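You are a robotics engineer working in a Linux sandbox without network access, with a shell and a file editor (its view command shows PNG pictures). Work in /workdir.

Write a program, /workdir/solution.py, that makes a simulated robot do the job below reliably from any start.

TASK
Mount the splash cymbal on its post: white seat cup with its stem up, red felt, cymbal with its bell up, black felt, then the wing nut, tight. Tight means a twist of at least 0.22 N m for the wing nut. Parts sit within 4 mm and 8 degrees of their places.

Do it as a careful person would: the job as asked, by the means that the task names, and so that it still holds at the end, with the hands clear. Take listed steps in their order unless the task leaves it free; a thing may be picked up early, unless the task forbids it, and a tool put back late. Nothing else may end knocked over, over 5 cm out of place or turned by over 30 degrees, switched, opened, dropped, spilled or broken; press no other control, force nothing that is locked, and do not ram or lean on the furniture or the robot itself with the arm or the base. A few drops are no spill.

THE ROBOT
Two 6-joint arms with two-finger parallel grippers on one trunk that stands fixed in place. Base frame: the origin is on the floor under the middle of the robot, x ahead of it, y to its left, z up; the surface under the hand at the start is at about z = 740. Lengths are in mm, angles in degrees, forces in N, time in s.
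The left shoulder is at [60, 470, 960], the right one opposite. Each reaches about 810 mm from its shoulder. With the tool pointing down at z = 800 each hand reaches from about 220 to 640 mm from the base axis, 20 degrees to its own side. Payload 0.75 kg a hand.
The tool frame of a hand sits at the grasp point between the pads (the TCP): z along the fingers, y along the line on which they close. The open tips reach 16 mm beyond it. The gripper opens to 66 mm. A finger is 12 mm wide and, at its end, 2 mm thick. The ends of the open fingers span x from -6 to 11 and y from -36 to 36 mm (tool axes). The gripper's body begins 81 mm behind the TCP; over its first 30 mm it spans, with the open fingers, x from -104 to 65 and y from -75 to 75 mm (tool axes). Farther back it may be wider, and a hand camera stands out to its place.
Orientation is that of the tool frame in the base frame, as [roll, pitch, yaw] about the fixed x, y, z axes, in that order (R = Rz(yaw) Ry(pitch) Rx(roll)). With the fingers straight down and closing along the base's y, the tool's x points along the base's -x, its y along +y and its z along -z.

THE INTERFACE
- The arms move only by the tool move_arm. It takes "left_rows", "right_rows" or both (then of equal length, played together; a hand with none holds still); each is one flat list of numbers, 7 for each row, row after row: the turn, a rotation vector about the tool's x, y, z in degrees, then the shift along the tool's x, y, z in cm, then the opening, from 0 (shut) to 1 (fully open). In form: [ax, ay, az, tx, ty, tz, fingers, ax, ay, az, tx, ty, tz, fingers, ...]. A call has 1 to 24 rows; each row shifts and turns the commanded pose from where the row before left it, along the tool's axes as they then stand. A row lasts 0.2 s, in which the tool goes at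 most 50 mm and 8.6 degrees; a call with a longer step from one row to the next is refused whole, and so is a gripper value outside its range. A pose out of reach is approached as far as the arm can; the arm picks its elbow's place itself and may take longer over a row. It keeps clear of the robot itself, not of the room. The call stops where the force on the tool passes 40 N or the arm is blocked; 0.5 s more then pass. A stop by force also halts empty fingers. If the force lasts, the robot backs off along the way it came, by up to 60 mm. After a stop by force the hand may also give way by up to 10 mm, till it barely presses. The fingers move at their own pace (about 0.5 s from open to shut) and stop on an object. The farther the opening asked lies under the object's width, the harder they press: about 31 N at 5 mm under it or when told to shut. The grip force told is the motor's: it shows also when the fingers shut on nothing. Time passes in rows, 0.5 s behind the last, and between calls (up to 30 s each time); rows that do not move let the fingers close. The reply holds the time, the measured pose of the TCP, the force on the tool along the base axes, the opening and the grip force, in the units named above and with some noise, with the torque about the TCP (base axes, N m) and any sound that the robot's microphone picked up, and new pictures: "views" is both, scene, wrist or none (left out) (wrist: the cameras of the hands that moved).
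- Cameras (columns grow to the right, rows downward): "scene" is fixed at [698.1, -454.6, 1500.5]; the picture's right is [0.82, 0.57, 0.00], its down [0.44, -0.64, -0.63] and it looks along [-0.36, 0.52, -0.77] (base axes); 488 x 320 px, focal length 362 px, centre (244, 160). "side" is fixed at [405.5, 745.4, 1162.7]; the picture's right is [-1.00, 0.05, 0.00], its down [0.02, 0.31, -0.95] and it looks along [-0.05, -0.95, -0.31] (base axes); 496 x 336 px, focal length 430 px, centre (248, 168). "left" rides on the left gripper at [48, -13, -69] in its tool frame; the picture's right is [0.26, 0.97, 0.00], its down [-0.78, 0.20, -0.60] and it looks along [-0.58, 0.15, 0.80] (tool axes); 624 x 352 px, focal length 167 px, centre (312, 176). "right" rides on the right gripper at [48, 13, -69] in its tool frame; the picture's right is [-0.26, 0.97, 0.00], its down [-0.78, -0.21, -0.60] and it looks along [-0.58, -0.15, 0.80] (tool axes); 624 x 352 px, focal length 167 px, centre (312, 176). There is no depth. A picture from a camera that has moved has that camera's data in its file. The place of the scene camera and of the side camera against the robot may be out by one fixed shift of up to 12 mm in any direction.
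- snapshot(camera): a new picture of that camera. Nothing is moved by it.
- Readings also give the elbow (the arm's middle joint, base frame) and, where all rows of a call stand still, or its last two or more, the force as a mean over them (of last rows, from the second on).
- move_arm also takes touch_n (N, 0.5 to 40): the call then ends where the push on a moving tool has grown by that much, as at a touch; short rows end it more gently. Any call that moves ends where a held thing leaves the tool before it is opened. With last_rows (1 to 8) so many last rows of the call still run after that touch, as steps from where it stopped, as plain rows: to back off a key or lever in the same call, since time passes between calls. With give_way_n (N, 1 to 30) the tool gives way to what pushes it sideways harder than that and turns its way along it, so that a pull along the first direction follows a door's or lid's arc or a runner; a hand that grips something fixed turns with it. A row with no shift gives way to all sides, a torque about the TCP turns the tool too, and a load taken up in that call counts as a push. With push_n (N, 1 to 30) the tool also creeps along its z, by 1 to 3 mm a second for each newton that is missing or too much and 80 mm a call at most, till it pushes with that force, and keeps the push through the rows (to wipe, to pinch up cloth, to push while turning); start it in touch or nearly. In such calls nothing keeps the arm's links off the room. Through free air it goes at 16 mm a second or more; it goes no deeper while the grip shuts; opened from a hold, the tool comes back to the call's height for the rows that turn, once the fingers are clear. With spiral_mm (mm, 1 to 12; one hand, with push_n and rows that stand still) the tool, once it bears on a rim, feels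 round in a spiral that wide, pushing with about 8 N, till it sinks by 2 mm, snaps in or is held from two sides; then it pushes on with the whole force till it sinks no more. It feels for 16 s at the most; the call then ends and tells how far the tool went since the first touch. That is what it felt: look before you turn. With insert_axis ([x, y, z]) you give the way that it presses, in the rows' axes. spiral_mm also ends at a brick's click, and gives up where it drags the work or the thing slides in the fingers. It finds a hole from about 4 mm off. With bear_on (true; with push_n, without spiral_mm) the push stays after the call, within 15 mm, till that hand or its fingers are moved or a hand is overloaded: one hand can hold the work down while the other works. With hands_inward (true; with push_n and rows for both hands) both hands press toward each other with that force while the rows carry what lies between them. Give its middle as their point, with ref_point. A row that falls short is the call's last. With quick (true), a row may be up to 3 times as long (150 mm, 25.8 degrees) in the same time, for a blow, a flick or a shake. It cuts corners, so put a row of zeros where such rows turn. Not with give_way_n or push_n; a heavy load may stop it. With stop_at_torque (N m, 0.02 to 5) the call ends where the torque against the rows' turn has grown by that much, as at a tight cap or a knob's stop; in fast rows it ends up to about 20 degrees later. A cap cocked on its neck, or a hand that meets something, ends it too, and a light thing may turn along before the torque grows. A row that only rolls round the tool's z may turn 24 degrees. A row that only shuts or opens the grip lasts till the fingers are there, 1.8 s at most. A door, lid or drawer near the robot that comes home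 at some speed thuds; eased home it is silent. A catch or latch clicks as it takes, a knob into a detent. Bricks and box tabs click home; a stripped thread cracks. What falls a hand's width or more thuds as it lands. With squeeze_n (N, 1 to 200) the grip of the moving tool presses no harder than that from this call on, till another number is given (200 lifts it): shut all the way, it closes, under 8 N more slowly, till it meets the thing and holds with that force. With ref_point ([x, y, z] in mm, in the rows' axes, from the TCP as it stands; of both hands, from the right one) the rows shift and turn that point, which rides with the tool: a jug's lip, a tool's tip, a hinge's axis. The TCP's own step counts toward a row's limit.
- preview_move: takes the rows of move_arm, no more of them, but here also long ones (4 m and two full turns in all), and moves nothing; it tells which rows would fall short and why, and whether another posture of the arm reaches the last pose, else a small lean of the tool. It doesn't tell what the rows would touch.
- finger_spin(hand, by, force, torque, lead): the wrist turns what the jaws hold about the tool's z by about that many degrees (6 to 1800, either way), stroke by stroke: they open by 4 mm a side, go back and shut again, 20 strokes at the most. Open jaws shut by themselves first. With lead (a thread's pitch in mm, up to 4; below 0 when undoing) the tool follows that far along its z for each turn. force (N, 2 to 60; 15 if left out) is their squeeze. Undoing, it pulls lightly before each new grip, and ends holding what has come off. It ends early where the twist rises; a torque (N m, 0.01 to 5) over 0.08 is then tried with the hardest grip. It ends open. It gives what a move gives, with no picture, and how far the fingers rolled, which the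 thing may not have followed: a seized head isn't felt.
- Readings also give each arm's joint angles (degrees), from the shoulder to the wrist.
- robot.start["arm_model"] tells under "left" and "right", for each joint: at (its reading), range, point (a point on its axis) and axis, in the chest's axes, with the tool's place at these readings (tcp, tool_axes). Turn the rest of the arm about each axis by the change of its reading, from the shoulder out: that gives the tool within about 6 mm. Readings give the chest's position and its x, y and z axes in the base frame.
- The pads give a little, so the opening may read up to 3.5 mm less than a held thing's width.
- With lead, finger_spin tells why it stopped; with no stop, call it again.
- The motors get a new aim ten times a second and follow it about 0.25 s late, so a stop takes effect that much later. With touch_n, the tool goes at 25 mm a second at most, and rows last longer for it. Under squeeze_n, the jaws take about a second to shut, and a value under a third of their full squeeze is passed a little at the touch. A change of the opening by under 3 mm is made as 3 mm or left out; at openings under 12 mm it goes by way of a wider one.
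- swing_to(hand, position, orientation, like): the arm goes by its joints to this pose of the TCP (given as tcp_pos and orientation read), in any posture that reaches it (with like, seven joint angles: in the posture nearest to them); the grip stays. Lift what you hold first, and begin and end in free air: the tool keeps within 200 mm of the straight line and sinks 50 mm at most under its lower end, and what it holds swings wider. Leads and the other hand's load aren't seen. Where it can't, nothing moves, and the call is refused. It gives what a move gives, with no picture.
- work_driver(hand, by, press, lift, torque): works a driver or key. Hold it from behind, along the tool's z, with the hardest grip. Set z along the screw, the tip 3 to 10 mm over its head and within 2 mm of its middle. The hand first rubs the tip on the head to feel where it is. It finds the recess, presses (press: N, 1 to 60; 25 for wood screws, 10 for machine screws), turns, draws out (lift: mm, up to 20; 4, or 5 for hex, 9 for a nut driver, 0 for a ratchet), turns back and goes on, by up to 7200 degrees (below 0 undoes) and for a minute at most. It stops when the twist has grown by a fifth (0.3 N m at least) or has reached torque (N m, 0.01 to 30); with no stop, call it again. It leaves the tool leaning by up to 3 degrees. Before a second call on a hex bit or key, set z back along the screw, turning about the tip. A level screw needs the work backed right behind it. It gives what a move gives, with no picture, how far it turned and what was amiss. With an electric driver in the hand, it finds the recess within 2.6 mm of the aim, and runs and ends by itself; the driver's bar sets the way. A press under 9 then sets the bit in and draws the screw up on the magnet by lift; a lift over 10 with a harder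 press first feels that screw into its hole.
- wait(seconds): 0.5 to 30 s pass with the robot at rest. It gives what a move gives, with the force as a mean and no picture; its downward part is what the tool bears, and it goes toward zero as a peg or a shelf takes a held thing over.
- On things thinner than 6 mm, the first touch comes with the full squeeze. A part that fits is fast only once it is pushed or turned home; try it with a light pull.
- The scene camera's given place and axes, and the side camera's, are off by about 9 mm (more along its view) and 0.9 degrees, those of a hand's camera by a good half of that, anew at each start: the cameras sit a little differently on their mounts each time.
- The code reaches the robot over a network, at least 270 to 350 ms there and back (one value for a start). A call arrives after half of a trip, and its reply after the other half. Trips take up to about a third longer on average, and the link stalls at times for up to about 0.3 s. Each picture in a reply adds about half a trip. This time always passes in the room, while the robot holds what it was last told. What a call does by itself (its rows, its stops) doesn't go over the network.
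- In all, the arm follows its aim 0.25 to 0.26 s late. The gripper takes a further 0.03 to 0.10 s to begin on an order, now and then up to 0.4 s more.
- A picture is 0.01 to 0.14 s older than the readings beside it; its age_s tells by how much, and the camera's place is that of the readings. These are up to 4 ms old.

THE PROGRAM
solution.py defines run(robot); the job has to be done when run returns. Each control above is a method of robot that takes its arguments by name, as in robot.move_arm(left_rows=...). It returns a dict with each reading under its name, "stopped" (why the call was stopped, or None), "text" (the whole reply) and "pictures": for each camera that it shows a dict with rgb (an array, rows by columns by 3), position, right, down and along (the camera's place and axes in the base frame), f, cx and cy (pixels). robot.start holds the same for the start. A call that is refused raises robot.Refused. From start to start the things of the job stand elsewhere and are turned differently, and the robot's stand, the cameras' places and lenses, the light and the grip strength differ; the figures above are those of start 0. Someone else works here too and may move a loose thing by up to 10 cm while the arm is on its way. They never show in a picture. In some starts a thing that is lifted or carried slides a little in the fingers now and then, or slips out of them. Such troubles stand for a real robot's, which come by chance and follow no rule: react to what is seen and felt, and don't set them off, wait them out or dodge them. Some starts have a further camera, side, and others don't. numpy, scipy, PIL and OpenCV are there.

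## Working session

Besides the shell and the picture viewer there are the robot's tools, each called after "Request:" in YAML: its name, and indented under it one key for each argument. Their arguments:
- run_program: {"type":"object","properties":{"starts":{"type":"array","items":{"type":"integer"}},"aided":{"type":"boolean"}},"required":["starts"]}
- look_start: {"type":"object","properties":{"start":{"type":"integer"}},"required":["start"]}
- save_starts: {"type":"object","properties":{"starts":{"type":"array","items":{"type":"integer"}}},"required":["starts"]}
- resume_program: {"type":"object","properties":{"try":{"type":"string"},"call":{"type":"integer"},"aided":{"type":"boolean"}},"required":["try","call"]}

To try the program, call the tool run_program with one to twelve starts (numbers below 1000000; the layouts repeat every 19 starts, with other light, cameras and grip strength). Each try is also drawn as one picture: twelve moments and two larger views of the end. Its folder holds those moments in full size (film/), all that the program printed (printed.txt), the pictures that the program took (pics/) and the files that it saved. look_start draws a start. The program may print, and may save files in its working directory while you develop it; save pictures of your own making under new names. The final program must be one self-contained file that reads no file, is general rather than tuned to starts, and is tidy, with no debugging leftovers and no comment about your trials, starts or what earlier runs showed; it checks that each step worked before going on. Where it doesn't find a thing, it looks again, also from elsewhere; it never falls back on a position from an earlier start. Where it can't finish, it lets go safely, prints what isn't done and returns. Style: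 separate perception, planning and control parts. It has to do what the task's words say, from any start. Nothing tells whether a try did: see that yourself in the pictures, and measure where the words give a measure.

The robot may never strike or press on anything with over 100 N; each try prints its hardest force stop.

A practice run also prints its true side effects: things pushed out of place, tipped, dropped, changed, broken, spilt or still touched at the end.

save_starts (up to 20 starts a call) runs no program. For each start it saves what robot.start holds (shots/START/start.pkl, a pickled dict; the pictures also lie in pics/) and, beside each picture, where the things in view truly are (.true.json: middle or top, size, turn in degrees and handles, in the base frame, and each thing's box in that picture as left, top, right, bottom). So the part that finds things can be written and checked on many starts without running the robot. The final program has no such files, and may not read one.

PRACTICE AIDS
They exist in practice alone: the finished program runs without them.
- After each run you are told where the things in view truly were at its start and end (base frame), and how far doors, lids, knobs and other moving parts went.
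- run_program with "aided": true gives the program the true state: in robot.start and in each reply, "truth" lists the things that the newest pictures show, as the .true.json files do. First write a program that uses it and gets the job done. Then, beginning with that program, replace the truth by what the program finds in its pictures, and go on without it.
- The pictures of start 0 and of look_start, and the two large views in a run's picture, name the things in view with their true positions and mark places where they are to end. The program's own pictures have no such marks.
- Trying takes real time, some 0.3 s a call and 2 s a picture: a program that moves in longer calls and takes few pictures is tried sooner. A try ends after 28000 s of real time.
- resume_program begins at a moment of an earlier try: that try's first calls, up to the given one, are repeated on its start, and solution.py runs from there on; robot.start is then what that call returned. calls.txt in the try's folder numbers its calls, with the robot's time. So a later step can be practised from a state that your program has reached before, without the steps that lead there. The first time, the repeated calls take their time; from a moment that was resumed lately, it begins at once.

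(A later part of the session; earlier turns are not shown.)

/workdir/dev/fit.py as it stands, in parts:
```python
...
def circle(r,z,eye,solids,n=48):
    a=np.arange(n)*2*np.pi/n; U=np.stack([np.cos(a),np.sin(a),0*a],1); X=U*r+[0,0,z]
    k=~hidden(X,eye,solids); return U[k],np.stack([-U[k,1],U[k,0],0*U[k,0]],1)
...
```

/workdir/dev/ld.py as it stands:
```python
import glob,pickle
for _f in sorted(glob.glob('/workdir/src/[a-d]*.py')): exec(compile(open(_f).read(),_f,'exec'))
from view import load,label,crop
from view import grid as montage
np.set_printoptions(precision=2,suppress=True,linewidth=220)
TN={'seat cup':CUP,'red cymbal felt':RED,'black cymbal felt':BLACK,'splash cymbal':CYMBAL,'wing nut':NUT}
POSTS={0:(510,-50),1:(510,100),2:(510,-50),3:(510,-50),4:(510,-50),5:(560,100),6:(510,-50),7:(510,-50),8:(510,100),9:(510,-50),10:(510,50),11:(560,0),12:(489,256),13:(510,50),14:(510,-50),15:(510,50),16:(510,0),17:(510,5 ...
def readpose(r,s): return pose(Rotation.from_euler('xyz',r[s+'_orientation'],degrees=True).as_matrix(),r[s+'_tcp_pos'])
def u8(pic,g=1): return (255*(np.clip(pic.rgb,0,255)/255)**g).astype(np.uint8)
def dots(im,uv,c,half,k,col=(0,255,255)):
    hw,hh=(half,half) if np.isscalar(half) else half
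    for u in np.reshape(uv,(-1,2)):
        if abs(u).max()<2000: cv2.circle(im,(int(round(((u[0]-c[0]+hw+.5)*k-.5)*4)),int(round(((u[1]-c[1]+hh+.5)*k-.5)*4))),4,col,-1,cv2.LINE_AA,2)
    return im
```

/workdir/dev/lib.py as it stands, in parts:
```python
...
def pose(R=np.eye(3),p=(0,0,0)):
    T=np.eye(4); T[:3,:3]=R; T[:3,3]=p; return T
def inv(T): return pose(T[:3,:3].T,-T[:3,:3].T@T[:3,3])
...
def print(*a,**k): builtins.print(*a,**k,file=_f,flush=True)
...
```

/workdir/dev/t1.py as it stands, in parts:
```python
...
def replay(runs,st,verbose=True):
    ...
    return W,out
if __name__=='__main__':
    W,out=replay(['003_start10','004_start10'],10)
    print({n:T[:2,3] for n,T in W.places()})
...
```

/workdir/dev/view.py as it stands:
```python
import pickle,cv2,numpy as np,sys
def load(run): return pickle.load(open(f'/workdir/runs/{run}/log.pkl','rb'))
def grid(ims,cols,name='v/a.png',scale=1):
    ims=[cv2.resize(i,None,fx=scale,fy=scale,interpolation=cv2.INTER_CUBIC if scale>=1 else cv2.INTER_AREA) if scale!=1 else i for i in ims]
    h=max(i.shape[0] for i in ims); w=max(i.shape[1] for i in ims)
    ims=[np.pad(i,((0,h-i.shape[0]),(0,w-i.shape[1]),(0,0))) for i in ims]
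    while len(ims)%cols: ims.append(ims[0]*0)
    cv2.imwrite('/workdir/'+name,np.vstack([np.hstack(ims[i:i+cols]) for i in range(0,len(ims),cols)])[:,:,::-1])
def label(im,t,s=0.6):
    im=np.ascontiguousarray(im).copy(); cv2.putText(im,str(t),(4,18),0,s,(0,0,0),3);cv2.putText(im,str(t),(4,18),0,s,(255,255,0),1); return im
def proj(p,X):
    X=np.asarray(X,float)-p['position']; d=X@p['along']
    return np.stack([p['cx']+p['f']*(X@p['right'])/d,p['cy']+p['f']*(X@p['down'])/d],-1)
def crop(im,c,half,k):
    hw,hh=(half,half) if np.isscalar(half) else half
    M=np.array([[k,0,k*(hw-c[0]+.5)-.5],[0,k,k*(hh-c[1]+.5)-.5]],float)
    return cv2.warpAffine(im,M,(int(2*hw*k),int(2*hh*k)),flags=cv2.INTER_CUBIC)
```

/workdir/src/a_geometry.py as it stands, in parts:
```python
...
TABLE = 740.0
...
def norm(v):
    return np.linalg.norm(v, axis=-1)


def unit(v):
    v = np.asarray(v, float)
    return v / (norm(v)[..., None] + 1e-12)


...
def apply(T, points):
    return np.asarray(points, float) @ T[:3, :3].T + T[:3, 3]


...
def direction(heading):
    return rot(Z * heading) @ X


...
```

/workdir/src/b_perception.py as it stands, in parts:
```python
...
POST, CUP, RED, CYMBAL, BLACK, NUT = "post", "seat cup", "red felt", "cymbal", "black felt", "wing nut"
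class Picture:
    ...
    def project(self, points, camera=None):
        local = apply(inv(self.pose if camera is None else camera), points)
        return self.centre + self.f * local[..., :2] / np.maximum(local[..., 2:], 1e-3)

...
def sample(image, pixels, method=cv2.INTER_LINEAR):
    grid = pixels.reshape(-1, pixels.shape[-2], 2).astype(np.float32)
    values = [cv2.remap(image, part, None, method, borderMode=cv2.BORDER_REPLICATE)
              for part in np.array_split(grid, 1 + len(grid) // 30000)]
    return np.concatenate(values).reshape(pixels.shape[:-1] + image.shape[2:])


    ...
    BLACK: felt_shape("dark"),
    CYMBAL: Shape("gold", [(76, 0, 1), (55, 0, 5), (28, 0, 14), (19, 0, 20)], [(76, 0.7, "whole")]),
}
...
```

View /workdir/start0/pics/000_scene.png

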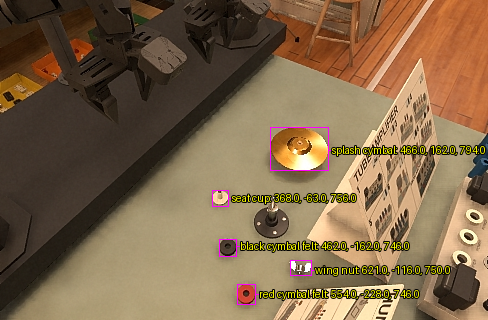

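```bash
cd /workdir; cat shots/10/pics/000_scene.true.json | head -80; ls shots/10/pics; cat runs/004_start10/printed.txt | head -20; cat dev/e2.py; cat > /tmp/a.py <<'E'
import sys; sys.path.insert(0,'/workdir/dev')
from ld import *
D=load('004_start10')
ims=[label(e['pic']['rgb'],f"{i} {e['tag']}") for i,e in enumerate(D['log']) if i in (0,2,4,10,12,13,14,15,16,17,18,20)]
montage(ims,3)
E
python /tmp/a.py
```

```text
{"time_s": 0.0, "things": [{"name": "seat cup", "centre": [475.0, -29.0, 756.0], "size": [40.0, 38.0, 32.0], "yaw": -168.0, "tilt": 0, "foot_top_z": [740.0, 772.0], "box": [248, 229, 267, 250]}, {"name": "red cymbal felt", "centre": [437.0, -123.0, 746.0], "size": [38.0, 36.0, 12.0], "yaw": 44.0, "tilt": 0, "foot_top_z": [740.0, 752.0], "box": [201, 248, 220, 267]}, {"name": "splash cymbal", "centre": [386.0, 237.0, 794.0], "size": [152.0, 152.0, 20.0], "yaw": -105.0, "tilt": 0, "foot_top_z": [784.0, 804.0], "box": [271, 130, 332, 168]}, {"name": "black cymbal felt", "centre": [518.0, -148.0, 746.0], "size": [38.0, 36.0, 12.0], "yaw": -63.0, "tilt": 0, "foot_top_z": [740.0, 752.0], "box": [221, 281, 242, 303]}, {"name": "wing nut", "centre": [357.0, -26.0, 750.0], "size": [47.0, 21.0, 25.0], "yaw": 26.0, "tilt": 90, "foot_top_z": [740.0, 761.0], "box": [206, 200, 227, 215]}, {"name": "cymbal rest", "centre": [386.0, 237.0, 775.0], "size": [80.0, 80.0, 70.0], "yaw": -105.0, "tilt": 0, "foot_top_z": [740.0, 810.0], "box": [284, 139, 313, 172]}, {"name": "brass base plate", "centre": [450.0, -365.0, 761.0], "size": [166.0, 54.0, 15.0], "yaw": -90.0, "tilt": 0, "foot_top_z": [754.0, 769.0], "box": [120, 312, 149, 320]}, {"name": "pickup cover", "centre": [555.0, -365.0, 748.0], "size": [166.0, 53.0, 17.0], "yaw": -93.0, "tilt": 0, "foot_top_z": [740.0, 757.0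]}]}000_left.json
000_left.png
000_left.true.json
000_right.json
000_right.png
000_right.true.json
000_scene.json
000_scene.png
000_scene.true.json
000_side.json
000_side.png
000_side.true.json
def run(robot):
  try:
    tr=robot.start['truth']; C=lambda n: np.array(thing(tr,n)['centre'])
    a=Arm(robot,'right'); l=Arm(robot,'left')
    l.go(pose(ori(0),[330,380,1080]))
    post=np.array([*POSTS[10],870.])
    h=heading('right',post)
    def view(a,X,h,tilt,back,tag,roll=0,up=0,hi=960):
        R=ori(h,tilt,roll); p=X-R[:,2]*back+[0,0,up]
        a.go(pose(R,[p[0],p[1],hi])); a.go(pose(R,p),hold=3); a.show(tag); a.look(tag); a.go(pose(R,[p[0],p[1],hi]))
    for n in ('wing nut',):
        X=C(n); X[2]=775
        for hh,t in ((0,0),(60,0),(120,0),(60,25),(30,35),(90,35)): view(a,X,hh,t,0,n,hi=900)
    for n in ('red cymbal felt','black cymbal felt'):
        X=C(n); X[2]=780
        for t in (10,35): view(a,X,heading('right',X),t,0,n,hi=900)
    X=C('seat cup'); X[2]=790
    for t in (20,40): view(a,X,heading('right',X),t,10,'cup',hi=900)
    for t in (25,45,65): view(a,post,h,t,15,'post',up=10)
    view(a,post,h,60,45,'post',up=-20)
    a.go(pose(ori(0),[330,-380,1080]))
    X=C('splash cymbal'); h=heading('left',X)
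    X[2]=835
    for t in (0,20,40): view(l,X,h,t,10,'cym')
    X[2]=810
    view(l,X+[60,0,0],-80,55,110,'cym',up=-30)
    view(l,X+[60,0,0],-80,65,130,'cym',up=-20)
  finally: save(robot)
```

View /workdir/v/a.png

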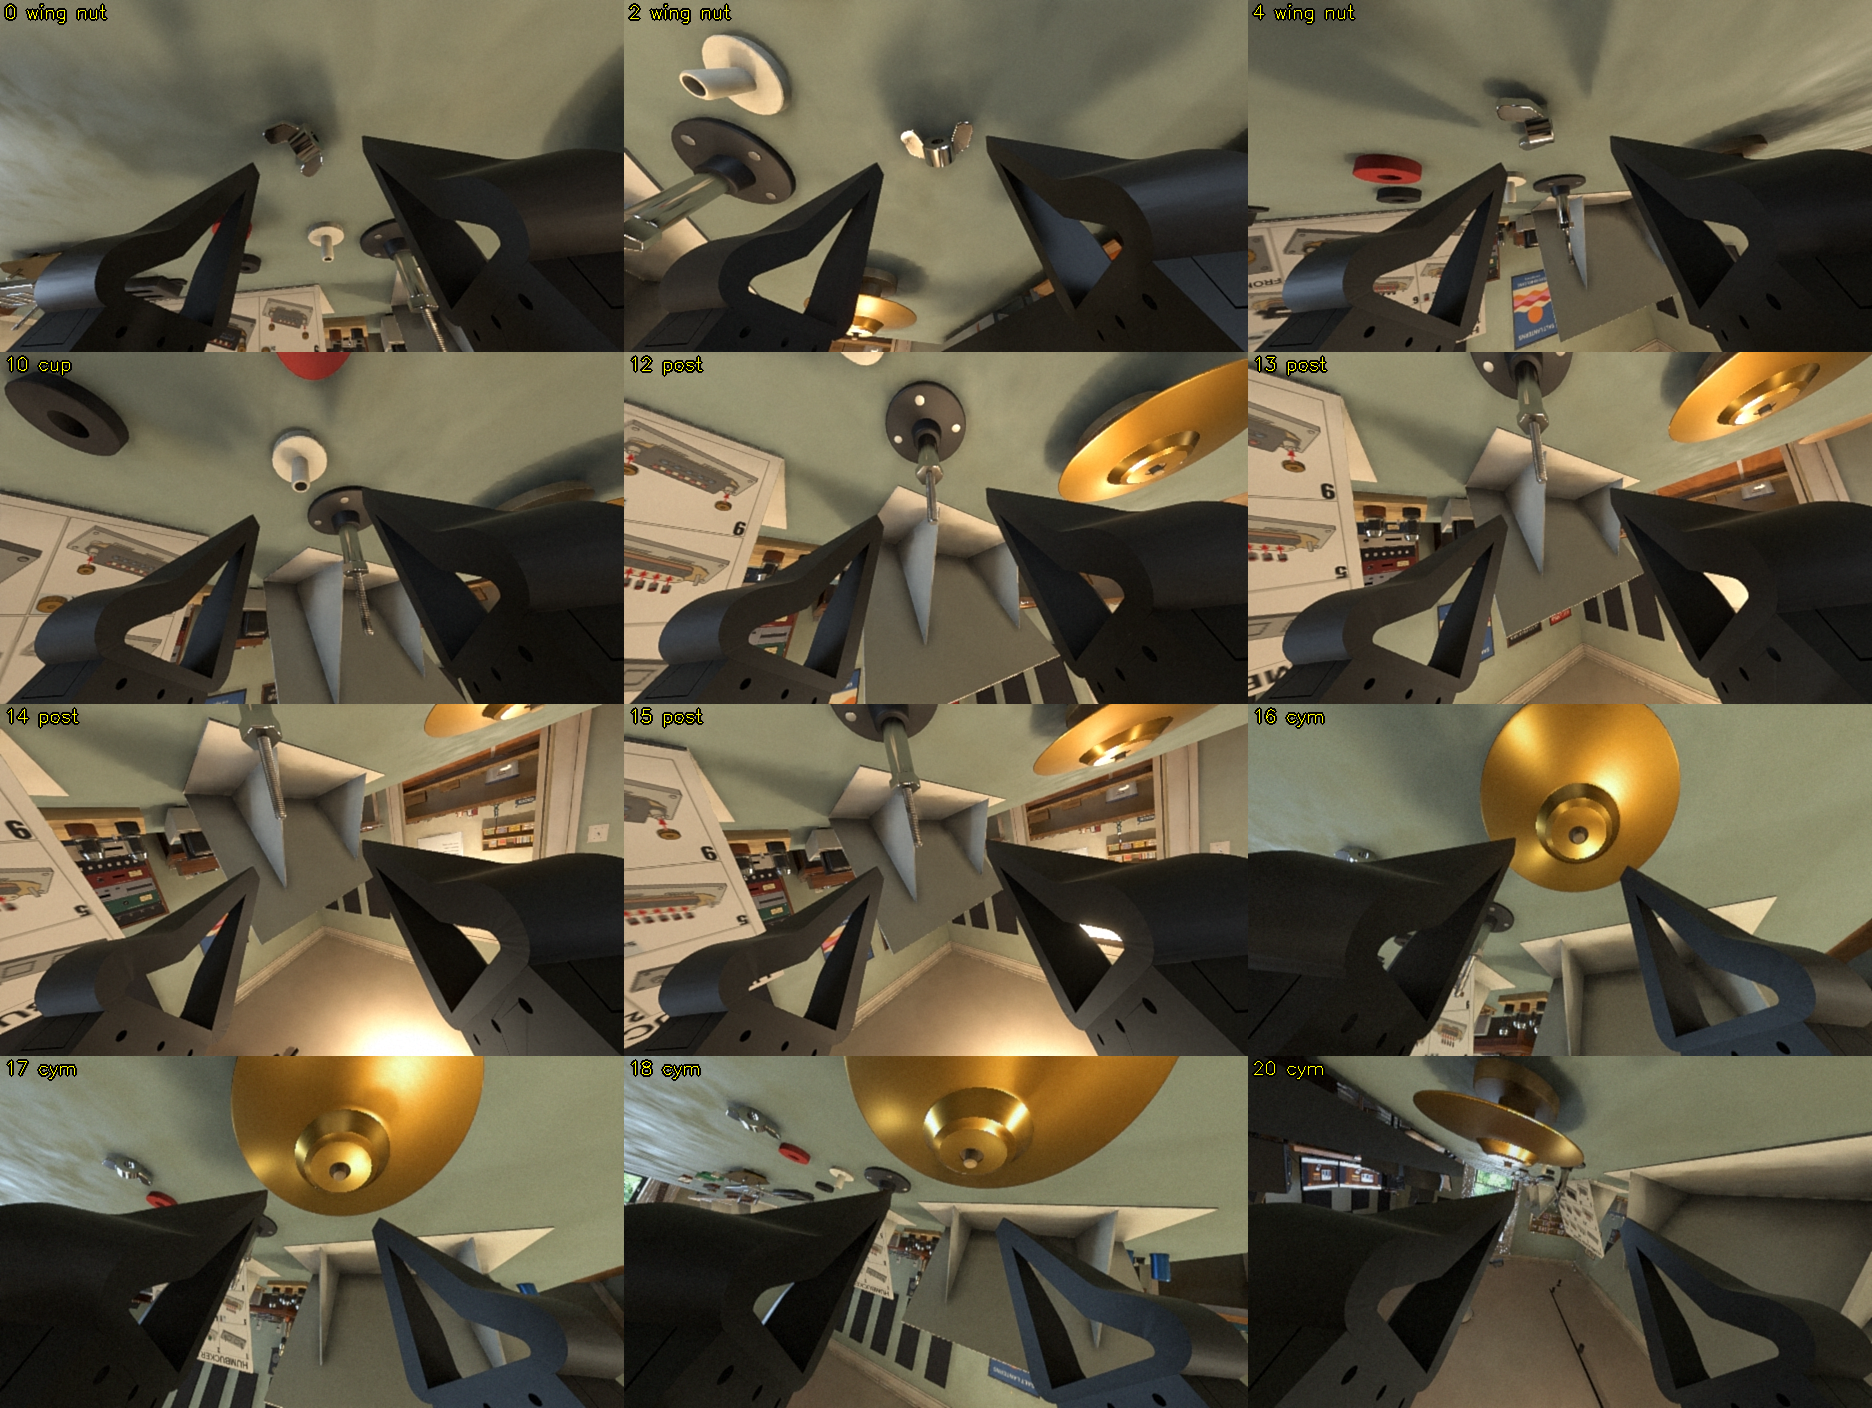

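```bash
cd /workdir; sed -i 's/CYMBAL: Shape("gold", \[(76, 0, 1), (55, 0, 5), (28, 0, 14), (19, 0, 20)\], \[(76, 0.7, "whole")\])/CYMBAL: Shape("gold", [(76, 0, 0.7), (50, 0, 4), (27, 0, 12), (18, 0, 20)], [(76, 0.7, "whole")])/' src/b_perception.py
cat > dev/m1.py <<'E'
from t1 import *
W,out=replay(['003_start10','004_start10'],10,False)
pickle.dump([(e['tag'],e['side'],p.rgb.astype(np.uint8),p.pose,p.f,p.centre,pl) for e,p,pl in out],open('/tmp/rep10.pkl','wb'))
def side(p,c,hw,z0,z1,k=6):
    eye=p.pose[:3,3]; d=unit(np.r_[(c-eye)[:2],0]); r=np.cross(d,Z)
    u,z=np.meshgrid(np.arange(-hw,hw,1/k),np.arange(z1,z0,-1/k))
    P=np.r_[c[:2],TABLE]+u[...,None]*r+z[...,None]*Z
    im=sample(p.rgb,p.project(P),cv2.INTER_CUBIC); im=(255*(np.clip(im,0,255)/255)**.7).astype(np.uint8)
    for zz in range(int(z0/10)*10,z1,10):
        y=int((z1-zz)*k); cv2.line(im,(0,y),(25,y),(255,255,0),1); cv2.putText(im,str(zz),(0,y-2),0,.4,(255,255,0))
    for uu in range(-int(hw/10)*10,hw,10):
        x=int((uu+hw)*k); cv2.line(im,(x,0),(x,15),(255,255,0),1)
    el=np.degrees(np.arctan2(eye[2]-TABLE-(z0+z1)/2,norm((c-eye)[:2])))
    return label(im,f"h{eye[2]-TABLE:.0f} d{norm((c-eye)[:2]):.0f}")
if __name__=='__main__':
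    n=len(out)-21
    montage([side(out[n+i][1],out[n+i][2][POST][:3,3],24,-5,145) for i in (1,4,10,12,13,14,15)],7)
E
cd dev && python m1.py
```

```text
(no output)
```

View /workdir/v/a.png

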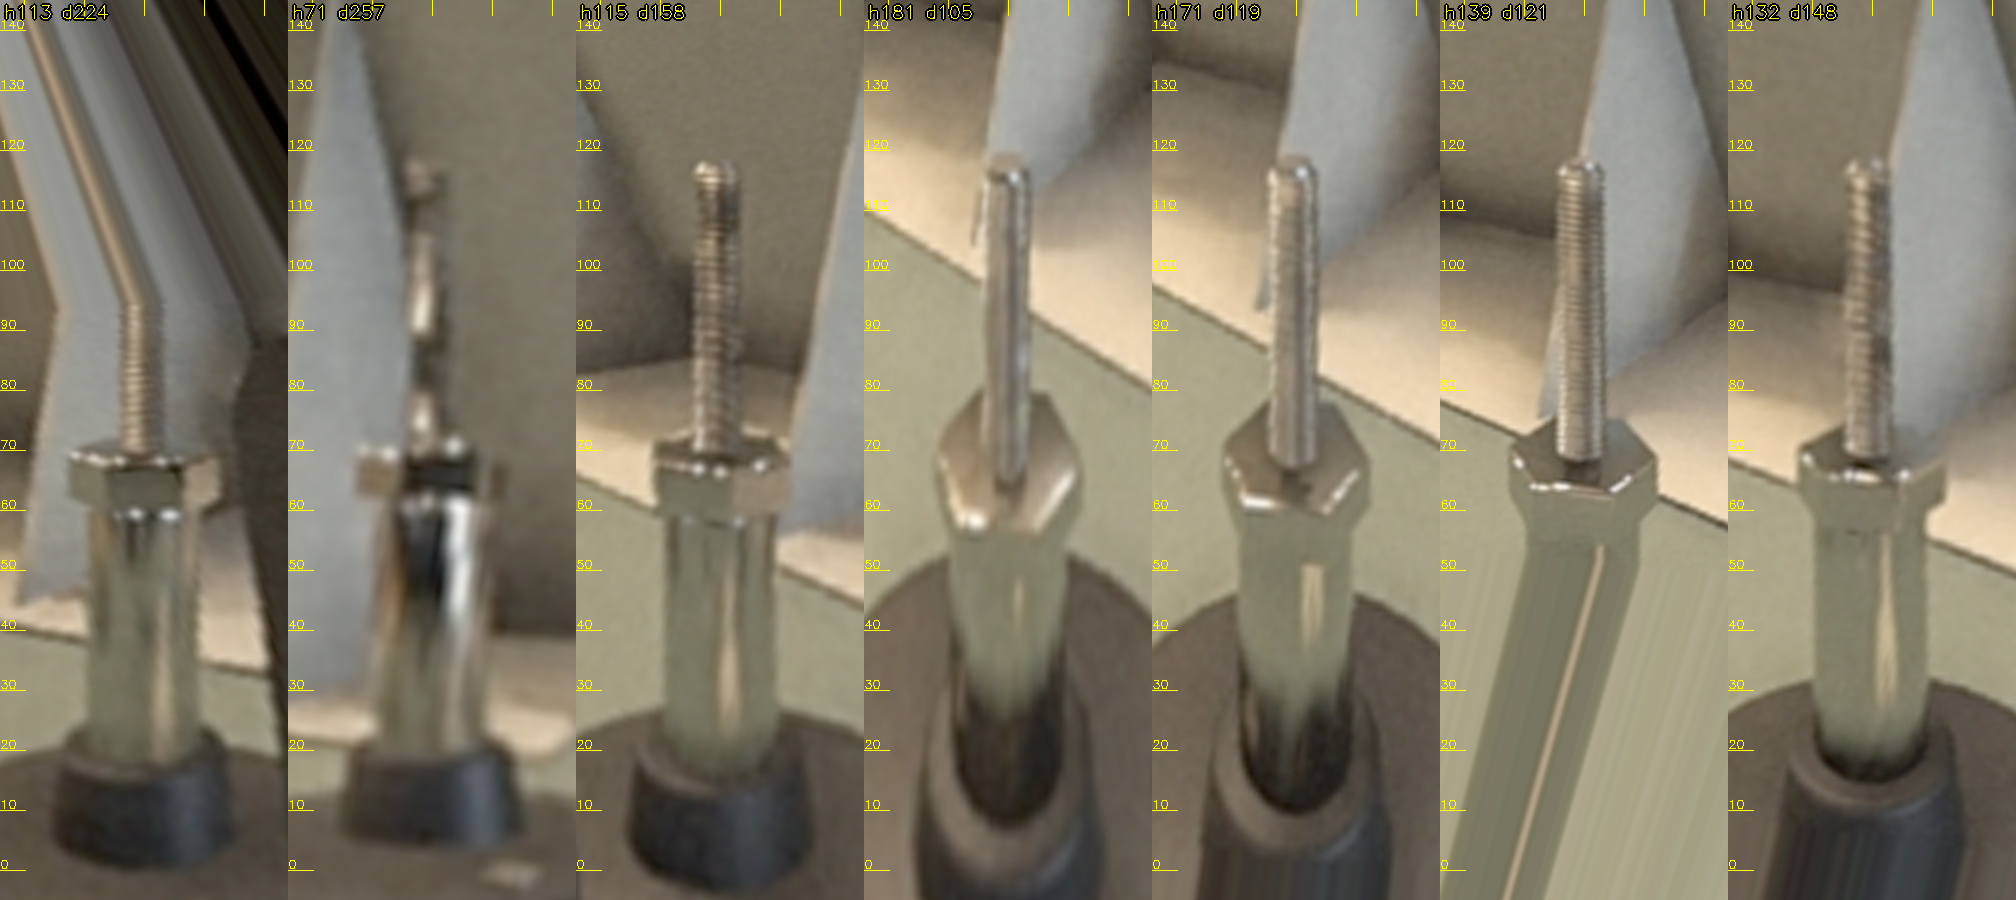

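```bash
cd /workdir; cat > dev/m2.py <<'E'
from m1 import *
n=len(out)-21
ims=[side(out[n+i][1],out[n+i][2][CYMBAL][:3,3],82,-5,85,6) for i in (18,19,20,4)]
montage(ims,2)
def top(p,c,hw,z,k=8):
    u,v=np.meshgrid(np.arange(-hw,hw,1/k),np.arange(hw,-hw,-1/k))
    P=np.r_[c[:2],TABLE+z]+u[...,None]*X+v[...,None]*Y
    im=sample(p.rgb,p.project(P),cv2.INTER_CUBIC); return (255*(np.clip(im,0,255)/255)**.7).astype(np.uint8)
nut=np.array([357,-26,750.])+np.r_[(out[-1][2][CUP][:2,3]-[475,-29]),0]
print(nut)
ims=[crop(u8(out[n+i][1],.7),out[n+i][1].project(nut),(45,40),7) for i in range(6)]
montage(ims,3,'v/b.png')
E
cd dev && python m2.py
```

```text
[362.36 -27.31 750.  ]
```

View /workdir/v/a.png

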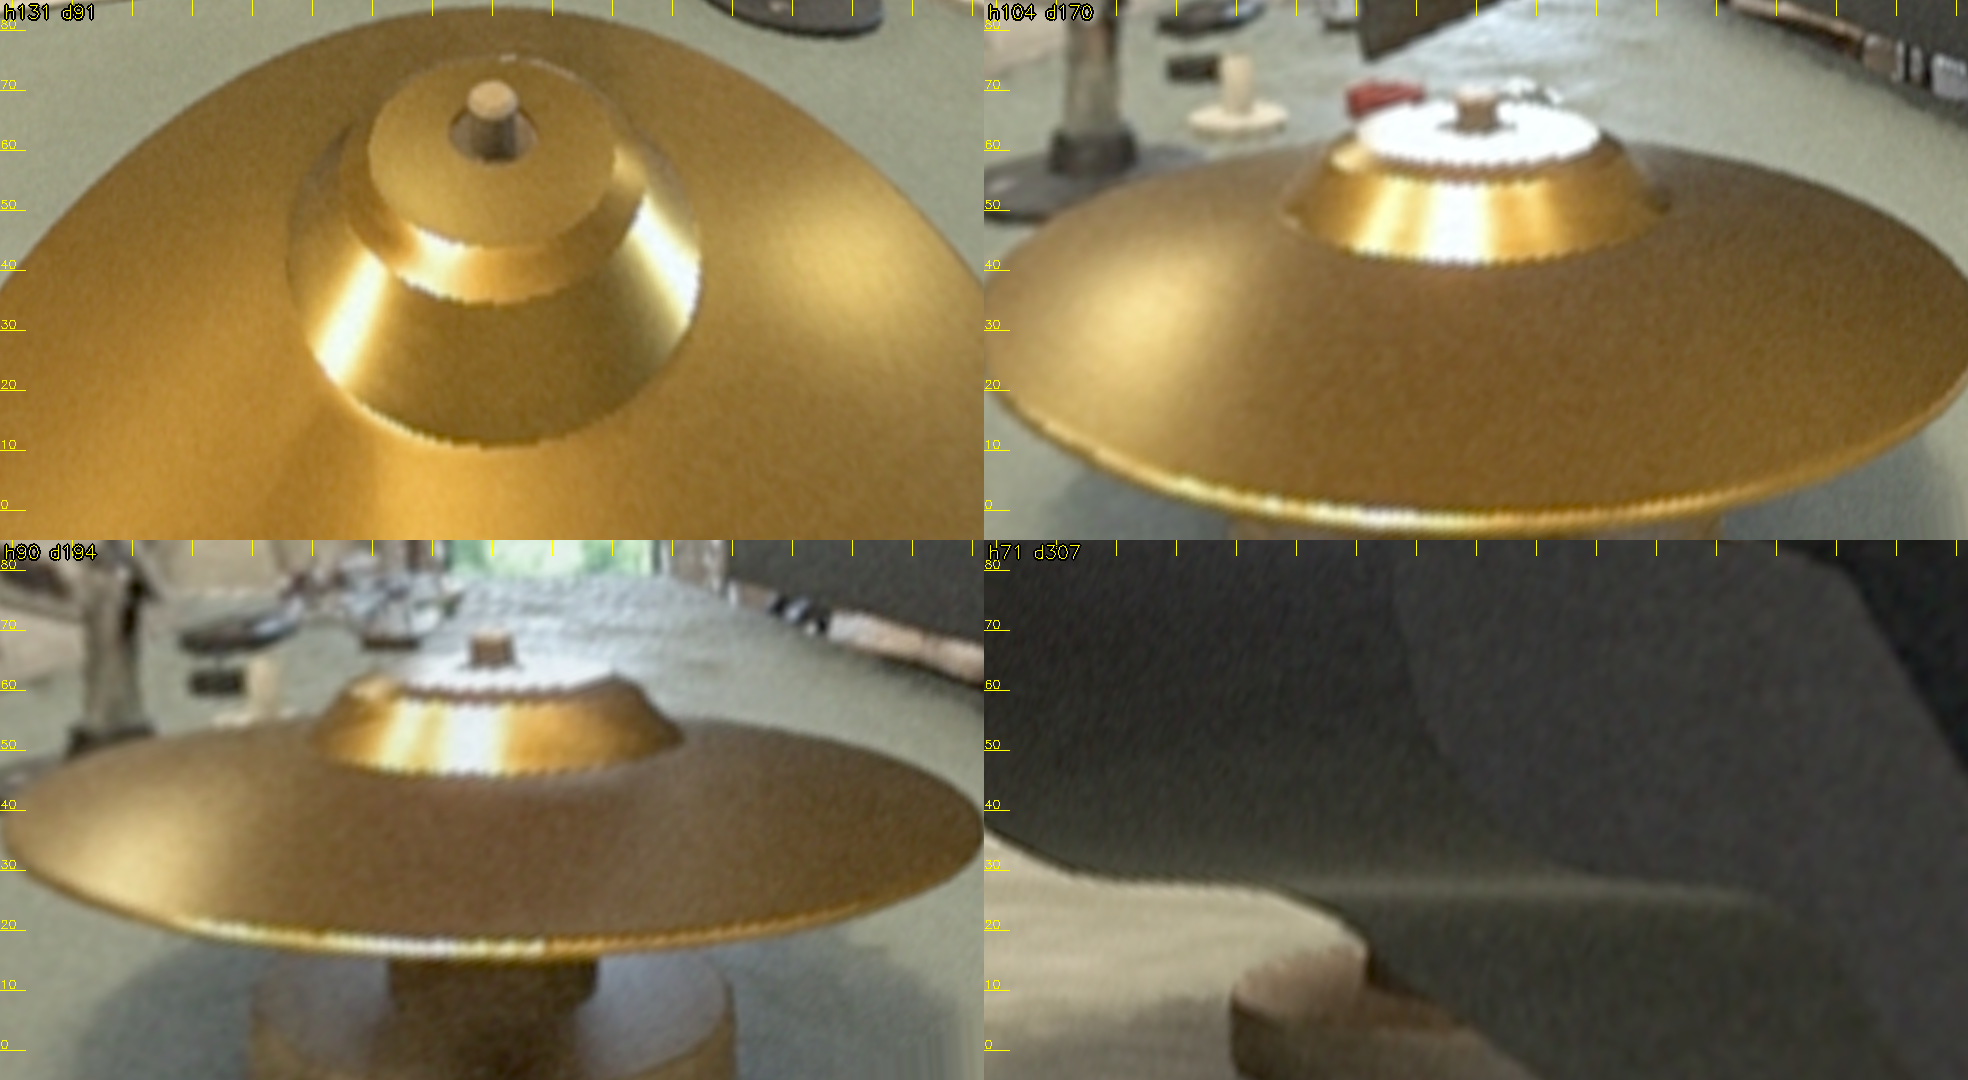

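View /workdir/v/b.png

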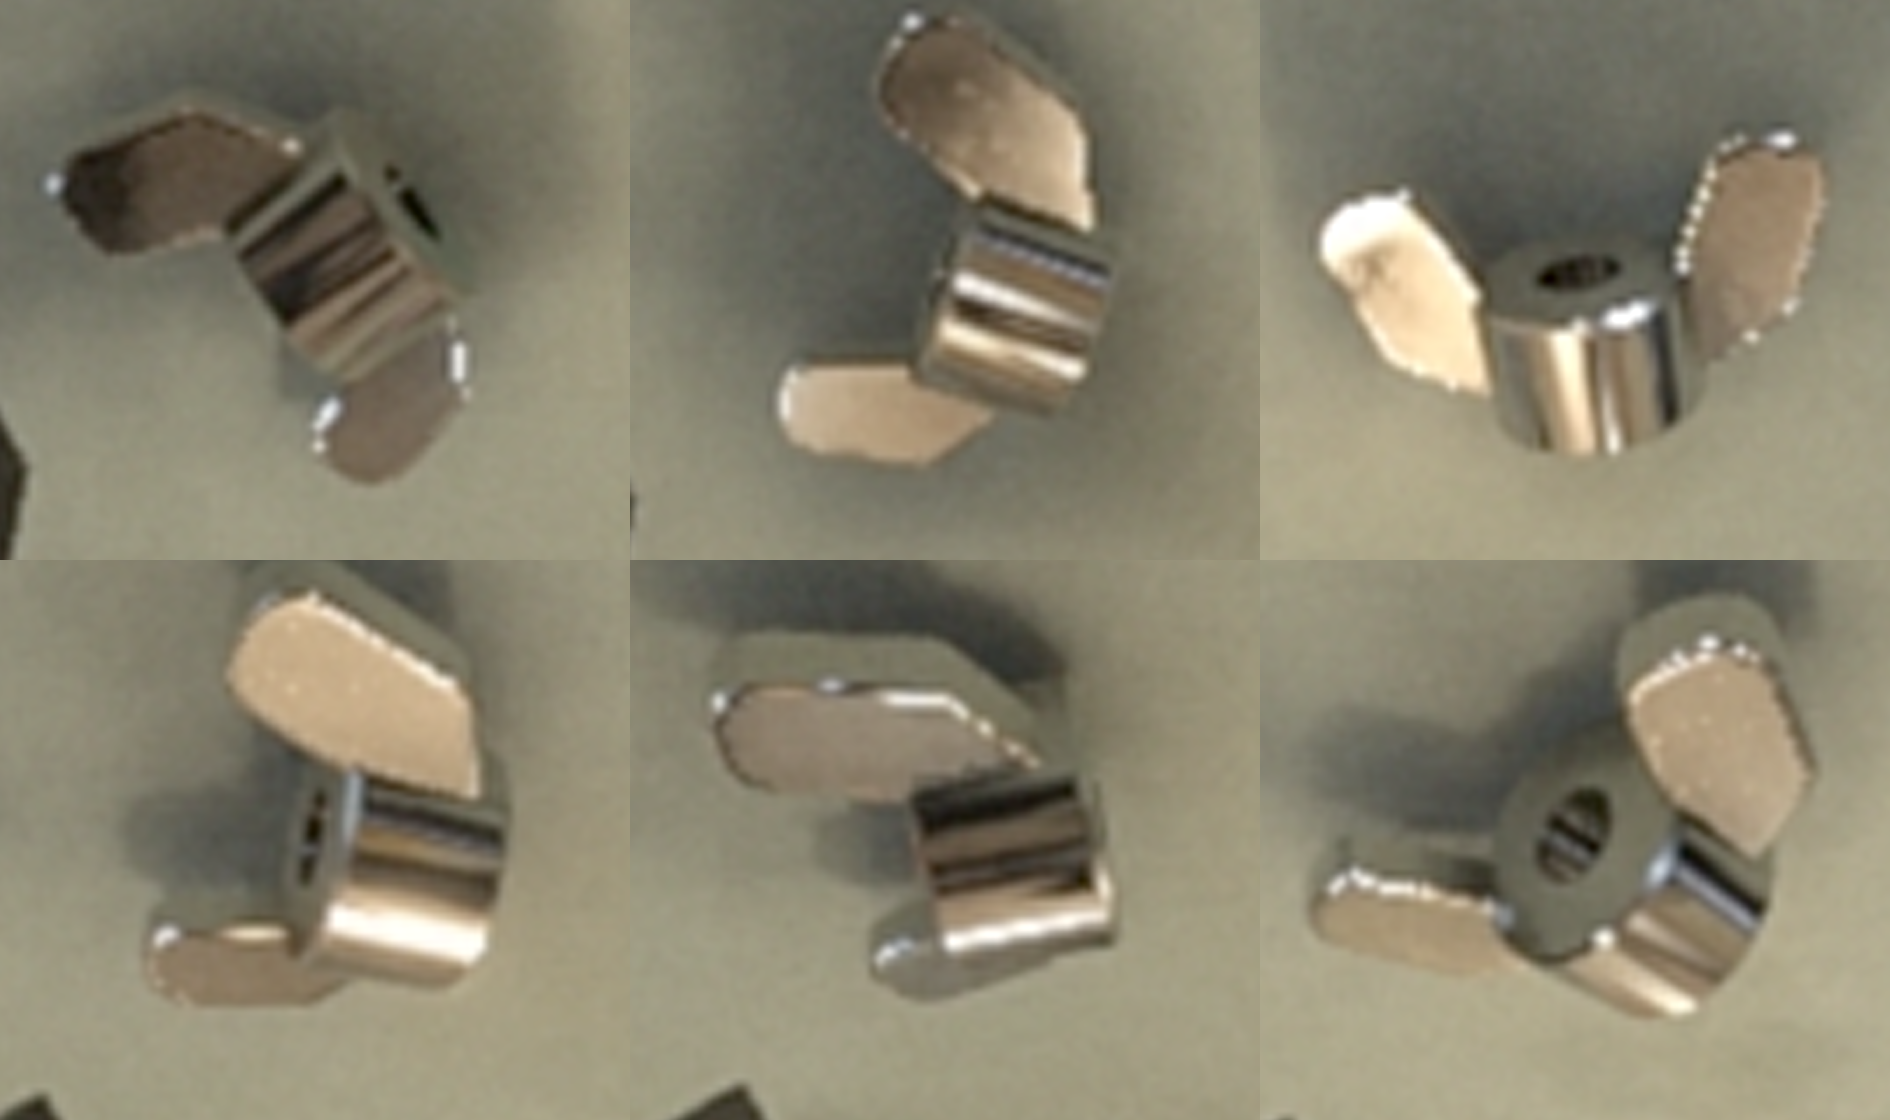

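```bash
cd /workdir; cat > dev/m3.py <<'E'
from ld import *
R=pickle.load(open('/tmp/rep10.pkl','rb'))[-21:]
def ray(i,uv):
    tag,s,rgb,T,f,c,pl=R[i]; return T[:3,3],unit(T[:3,:3]@np.r_[(uv-c)/f,1])
def pr(i,P):
    tag,s,rgb,T,f,c,pl=R[i]; l=apply(inv(T),P); return c+f*l[...,:2]/l[...,2:]
nut=np.array([362.36,-27.31,750.])
def px(i,x,y):
    x-=630*(i%3); y-=560*(i//3); c=pr(i,nut); return (np.array([x,y])+.5)/7-.5-[45,40]+c
def tri(obs):
    A=np.zeros((3,3));b=np.zeros(3)
    for i,x,y in obs:
        o,d=ray(i,px(i,x,y)); M=np.eye(3)-np.outer(d,d); A+=M;b+=M@o
    P=np.linalg.solve(A,b); return P,[round(float(norm(pr(i,P)-px(i,x,y))),2) for i,x,y in obs]
print('kneeA top',tri([(0,195,112),(1,1083,140),(3,460,690),(4,955,705),(5,1815,775),(2,1793,305)]))
print('kneeB top',tri([(0,465,395),(1,930,463),(2,1385,365),(3,320,1003)]))
print('hole top',tri([(2,1577,272),(3,315,833),(5,1573,835)]))
print('kneeA low',tri([(4,935,637),(3,465,655),(0,195,92)]))
def top(i,c,hw,z,k=10):
    u,v=np.meshgrid(np.arange(-hw,hw,1/k),np.arange(hw,-hw,-1/k))
    a=direction(26); b=direction(116)
    P=np.r_[c[:2],TABLE+z]+u[...,None]*a+v[...,None]*b
    im=sample(R[i][2].astype(np.float32),pr(i,P),cv2.INTER_CUBIC); im=(255*(np.clip(im,0,255)/255)**.7).astype(np.uint8)
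    for t in range(-30,31,5):
        for s in range(-30,31,5): cv2.circle(im,(int((t+hw)*k),int((s+hw)*k)),1+(t==0 and s==0),(255,255,0),-1)
    return im
montage([top(i,nut,31,13) for i in range(6)],3)
E
cd dev && python m3.py; cd ..; python - <<'E'
import json
for s in range(19):
    for c in ('scene','left','right','side'):
        try: T=json.load(open(f'shots/{s}/pics/000_{c}.true.json'))['things']
        except: continue
        t=[t for t in T if t['name']=='wing nut']
        if t: print(s,{k:v for k,v in t[0].items() if k not in('name','box')}); break
E
```

```text
kneeA top (array([342.3 , -31.64, 752.58]), [1.79, 2.93, 1.12, 1.84, 1.27, 1.18])
kneeB top (array([377.45, -14.61, 752.67]), [1.43, 0.17, 1.51, 1.38])
hole top (array([362.57, -27.72, 749.12]), [0.41, 0.39, 0.46])
kneeA low (array([341.02, -32.41, 749.4 ]), [1.52, 0.7, 1.39])
0 {'centre': [621.0, -116.0, 750.0], 'size': [47.0, 21.0, 25.0], 'yaw': -157.0, 'tilt': 90, 'foot_top_z': [740.0, 761.0]}
1 {'centre': [506.0, -117.0, 750.0], 'size': [47.0, 21.0, 25.0], 'yaw': -67.0, 'tilt': 90, 'foot_top_z': [740.0, 761.0]}
2 {'centre': [608.0, -98.0, 750.0], 'size': [47.0, 21.0, 25.0], 'yaw': -62.0, 'tilt': 90, 'foot_top_z': [740.0, 761.0]}
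3 {'centre': [364.0, -281.0, 750.0], 'size': [47.0, 21.0, 25.0], 'yaw': 54.0, 'tilt': 90, 'foot_top_z': [740.0, 761.0]}
4 {'centre': [417.0, -55.0, 750.0], 'size': [47.0, 21.0, 25.0], 'yaw': 54.0, 'tilt': 90, 'foot_top_z': [740.0, 761.0]}
5 {'centre': [560.0, 163.0, 750.0], 'size': [47.0, 21.0, 25.0], 'yaw': -52.0, 'tilt': 90, 'foot_top_z': [740.0, 761.0]}
6 {'centre': [384.0, -120.0, 750.0], 'size': [47.0, 21.0, 25.0], 'yaw': -50.0, 'tilt': 90, 'foot_top_z': [740.0, 761.0]}
7 {'centre': [365.0, -226.0, 750.0], 'size': [47.0, 21.0, 25.0], 'yaw': 172.0, 'tilt': 90, 'foot_top_z': [740.0, 761.0]}
8 {'centre': [396.0, 138.0, 750.0], 'size': [47.0, 21.0, 25.0], 'yaw': 88.0, 'tilt': 90, 'foot_top_z': [740.0, 761.0]}
9 {'centre': [469.0, -143.0, 750.0], 'size': [47.0, 21.0, 25.0], 'yaw': -148.0, 'tilt': 90, 'foot_top_z': [740.0, 761.0]}
10 {'centre': [357.0, -26.0, 750.0], 'size': [47.0, 21.0, 25.0], 'yaw': 26.0, 'tilt': 90, 'foot_top_z': [740.0, 761.0]}
11 {'centre': [494.0, 73.0, 750.0], 'size': [47.0, 21.0, 25.0], 'yaw': -152.0, 'tilt': 90, 'foot_top_z': [740.0, 761.0]}
12 {'centre': [554.0, 239.0, 750.0], 'size': [47.0, 21.0, 25.0], 'yaw': 116.0, 'tilt': 90, 'foot_top_z': [740.0, 761.0]}
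13 {'centre': [426.0, -77.0, 750.0], 'size': [47.0, 21.0, 25.0], 'yaw': 175.0, 'tilt': 90, 'foot_top_z': [740.0, 761.0]}
14 {'centre': [421.0, -209.0, 750.0], 'size': [47.0, 21.0, 25.0], 'yaw': -53.0, 'tilt': 90, 'foot_top_z': [740.0, 761.0]}
15 {'centre': [438.0, -69.0, 750.0], 'size': [47.0, 21.0, 25.0], 'yaw': 33.0, 'tilt': 90, 'foot_top_z': [740.0, 761.0]}
16 {'centre': [497.0, -147.0, 750.0], 'size': [47.0, 21.0, 25.0], 'yaw': 86.0, 'tilt': 90, 'foot_top_z': [740.0, 761.0]}
17 {'centre': [477.0, -62.0, 750.0], 'size': [47.0, 21.0, 25.0], 'yaw': -106.0, 'tilt': 90, 'foot_top_z': [740.0, 761.0]}
18 {'centre': [444.0, -71.0, 750.0], 'size': [47.0, 21.0, 25.0], 'yaw': -139.0, 'tilt': 90, 'foot_top_z': [740.0, 761.0]}
```

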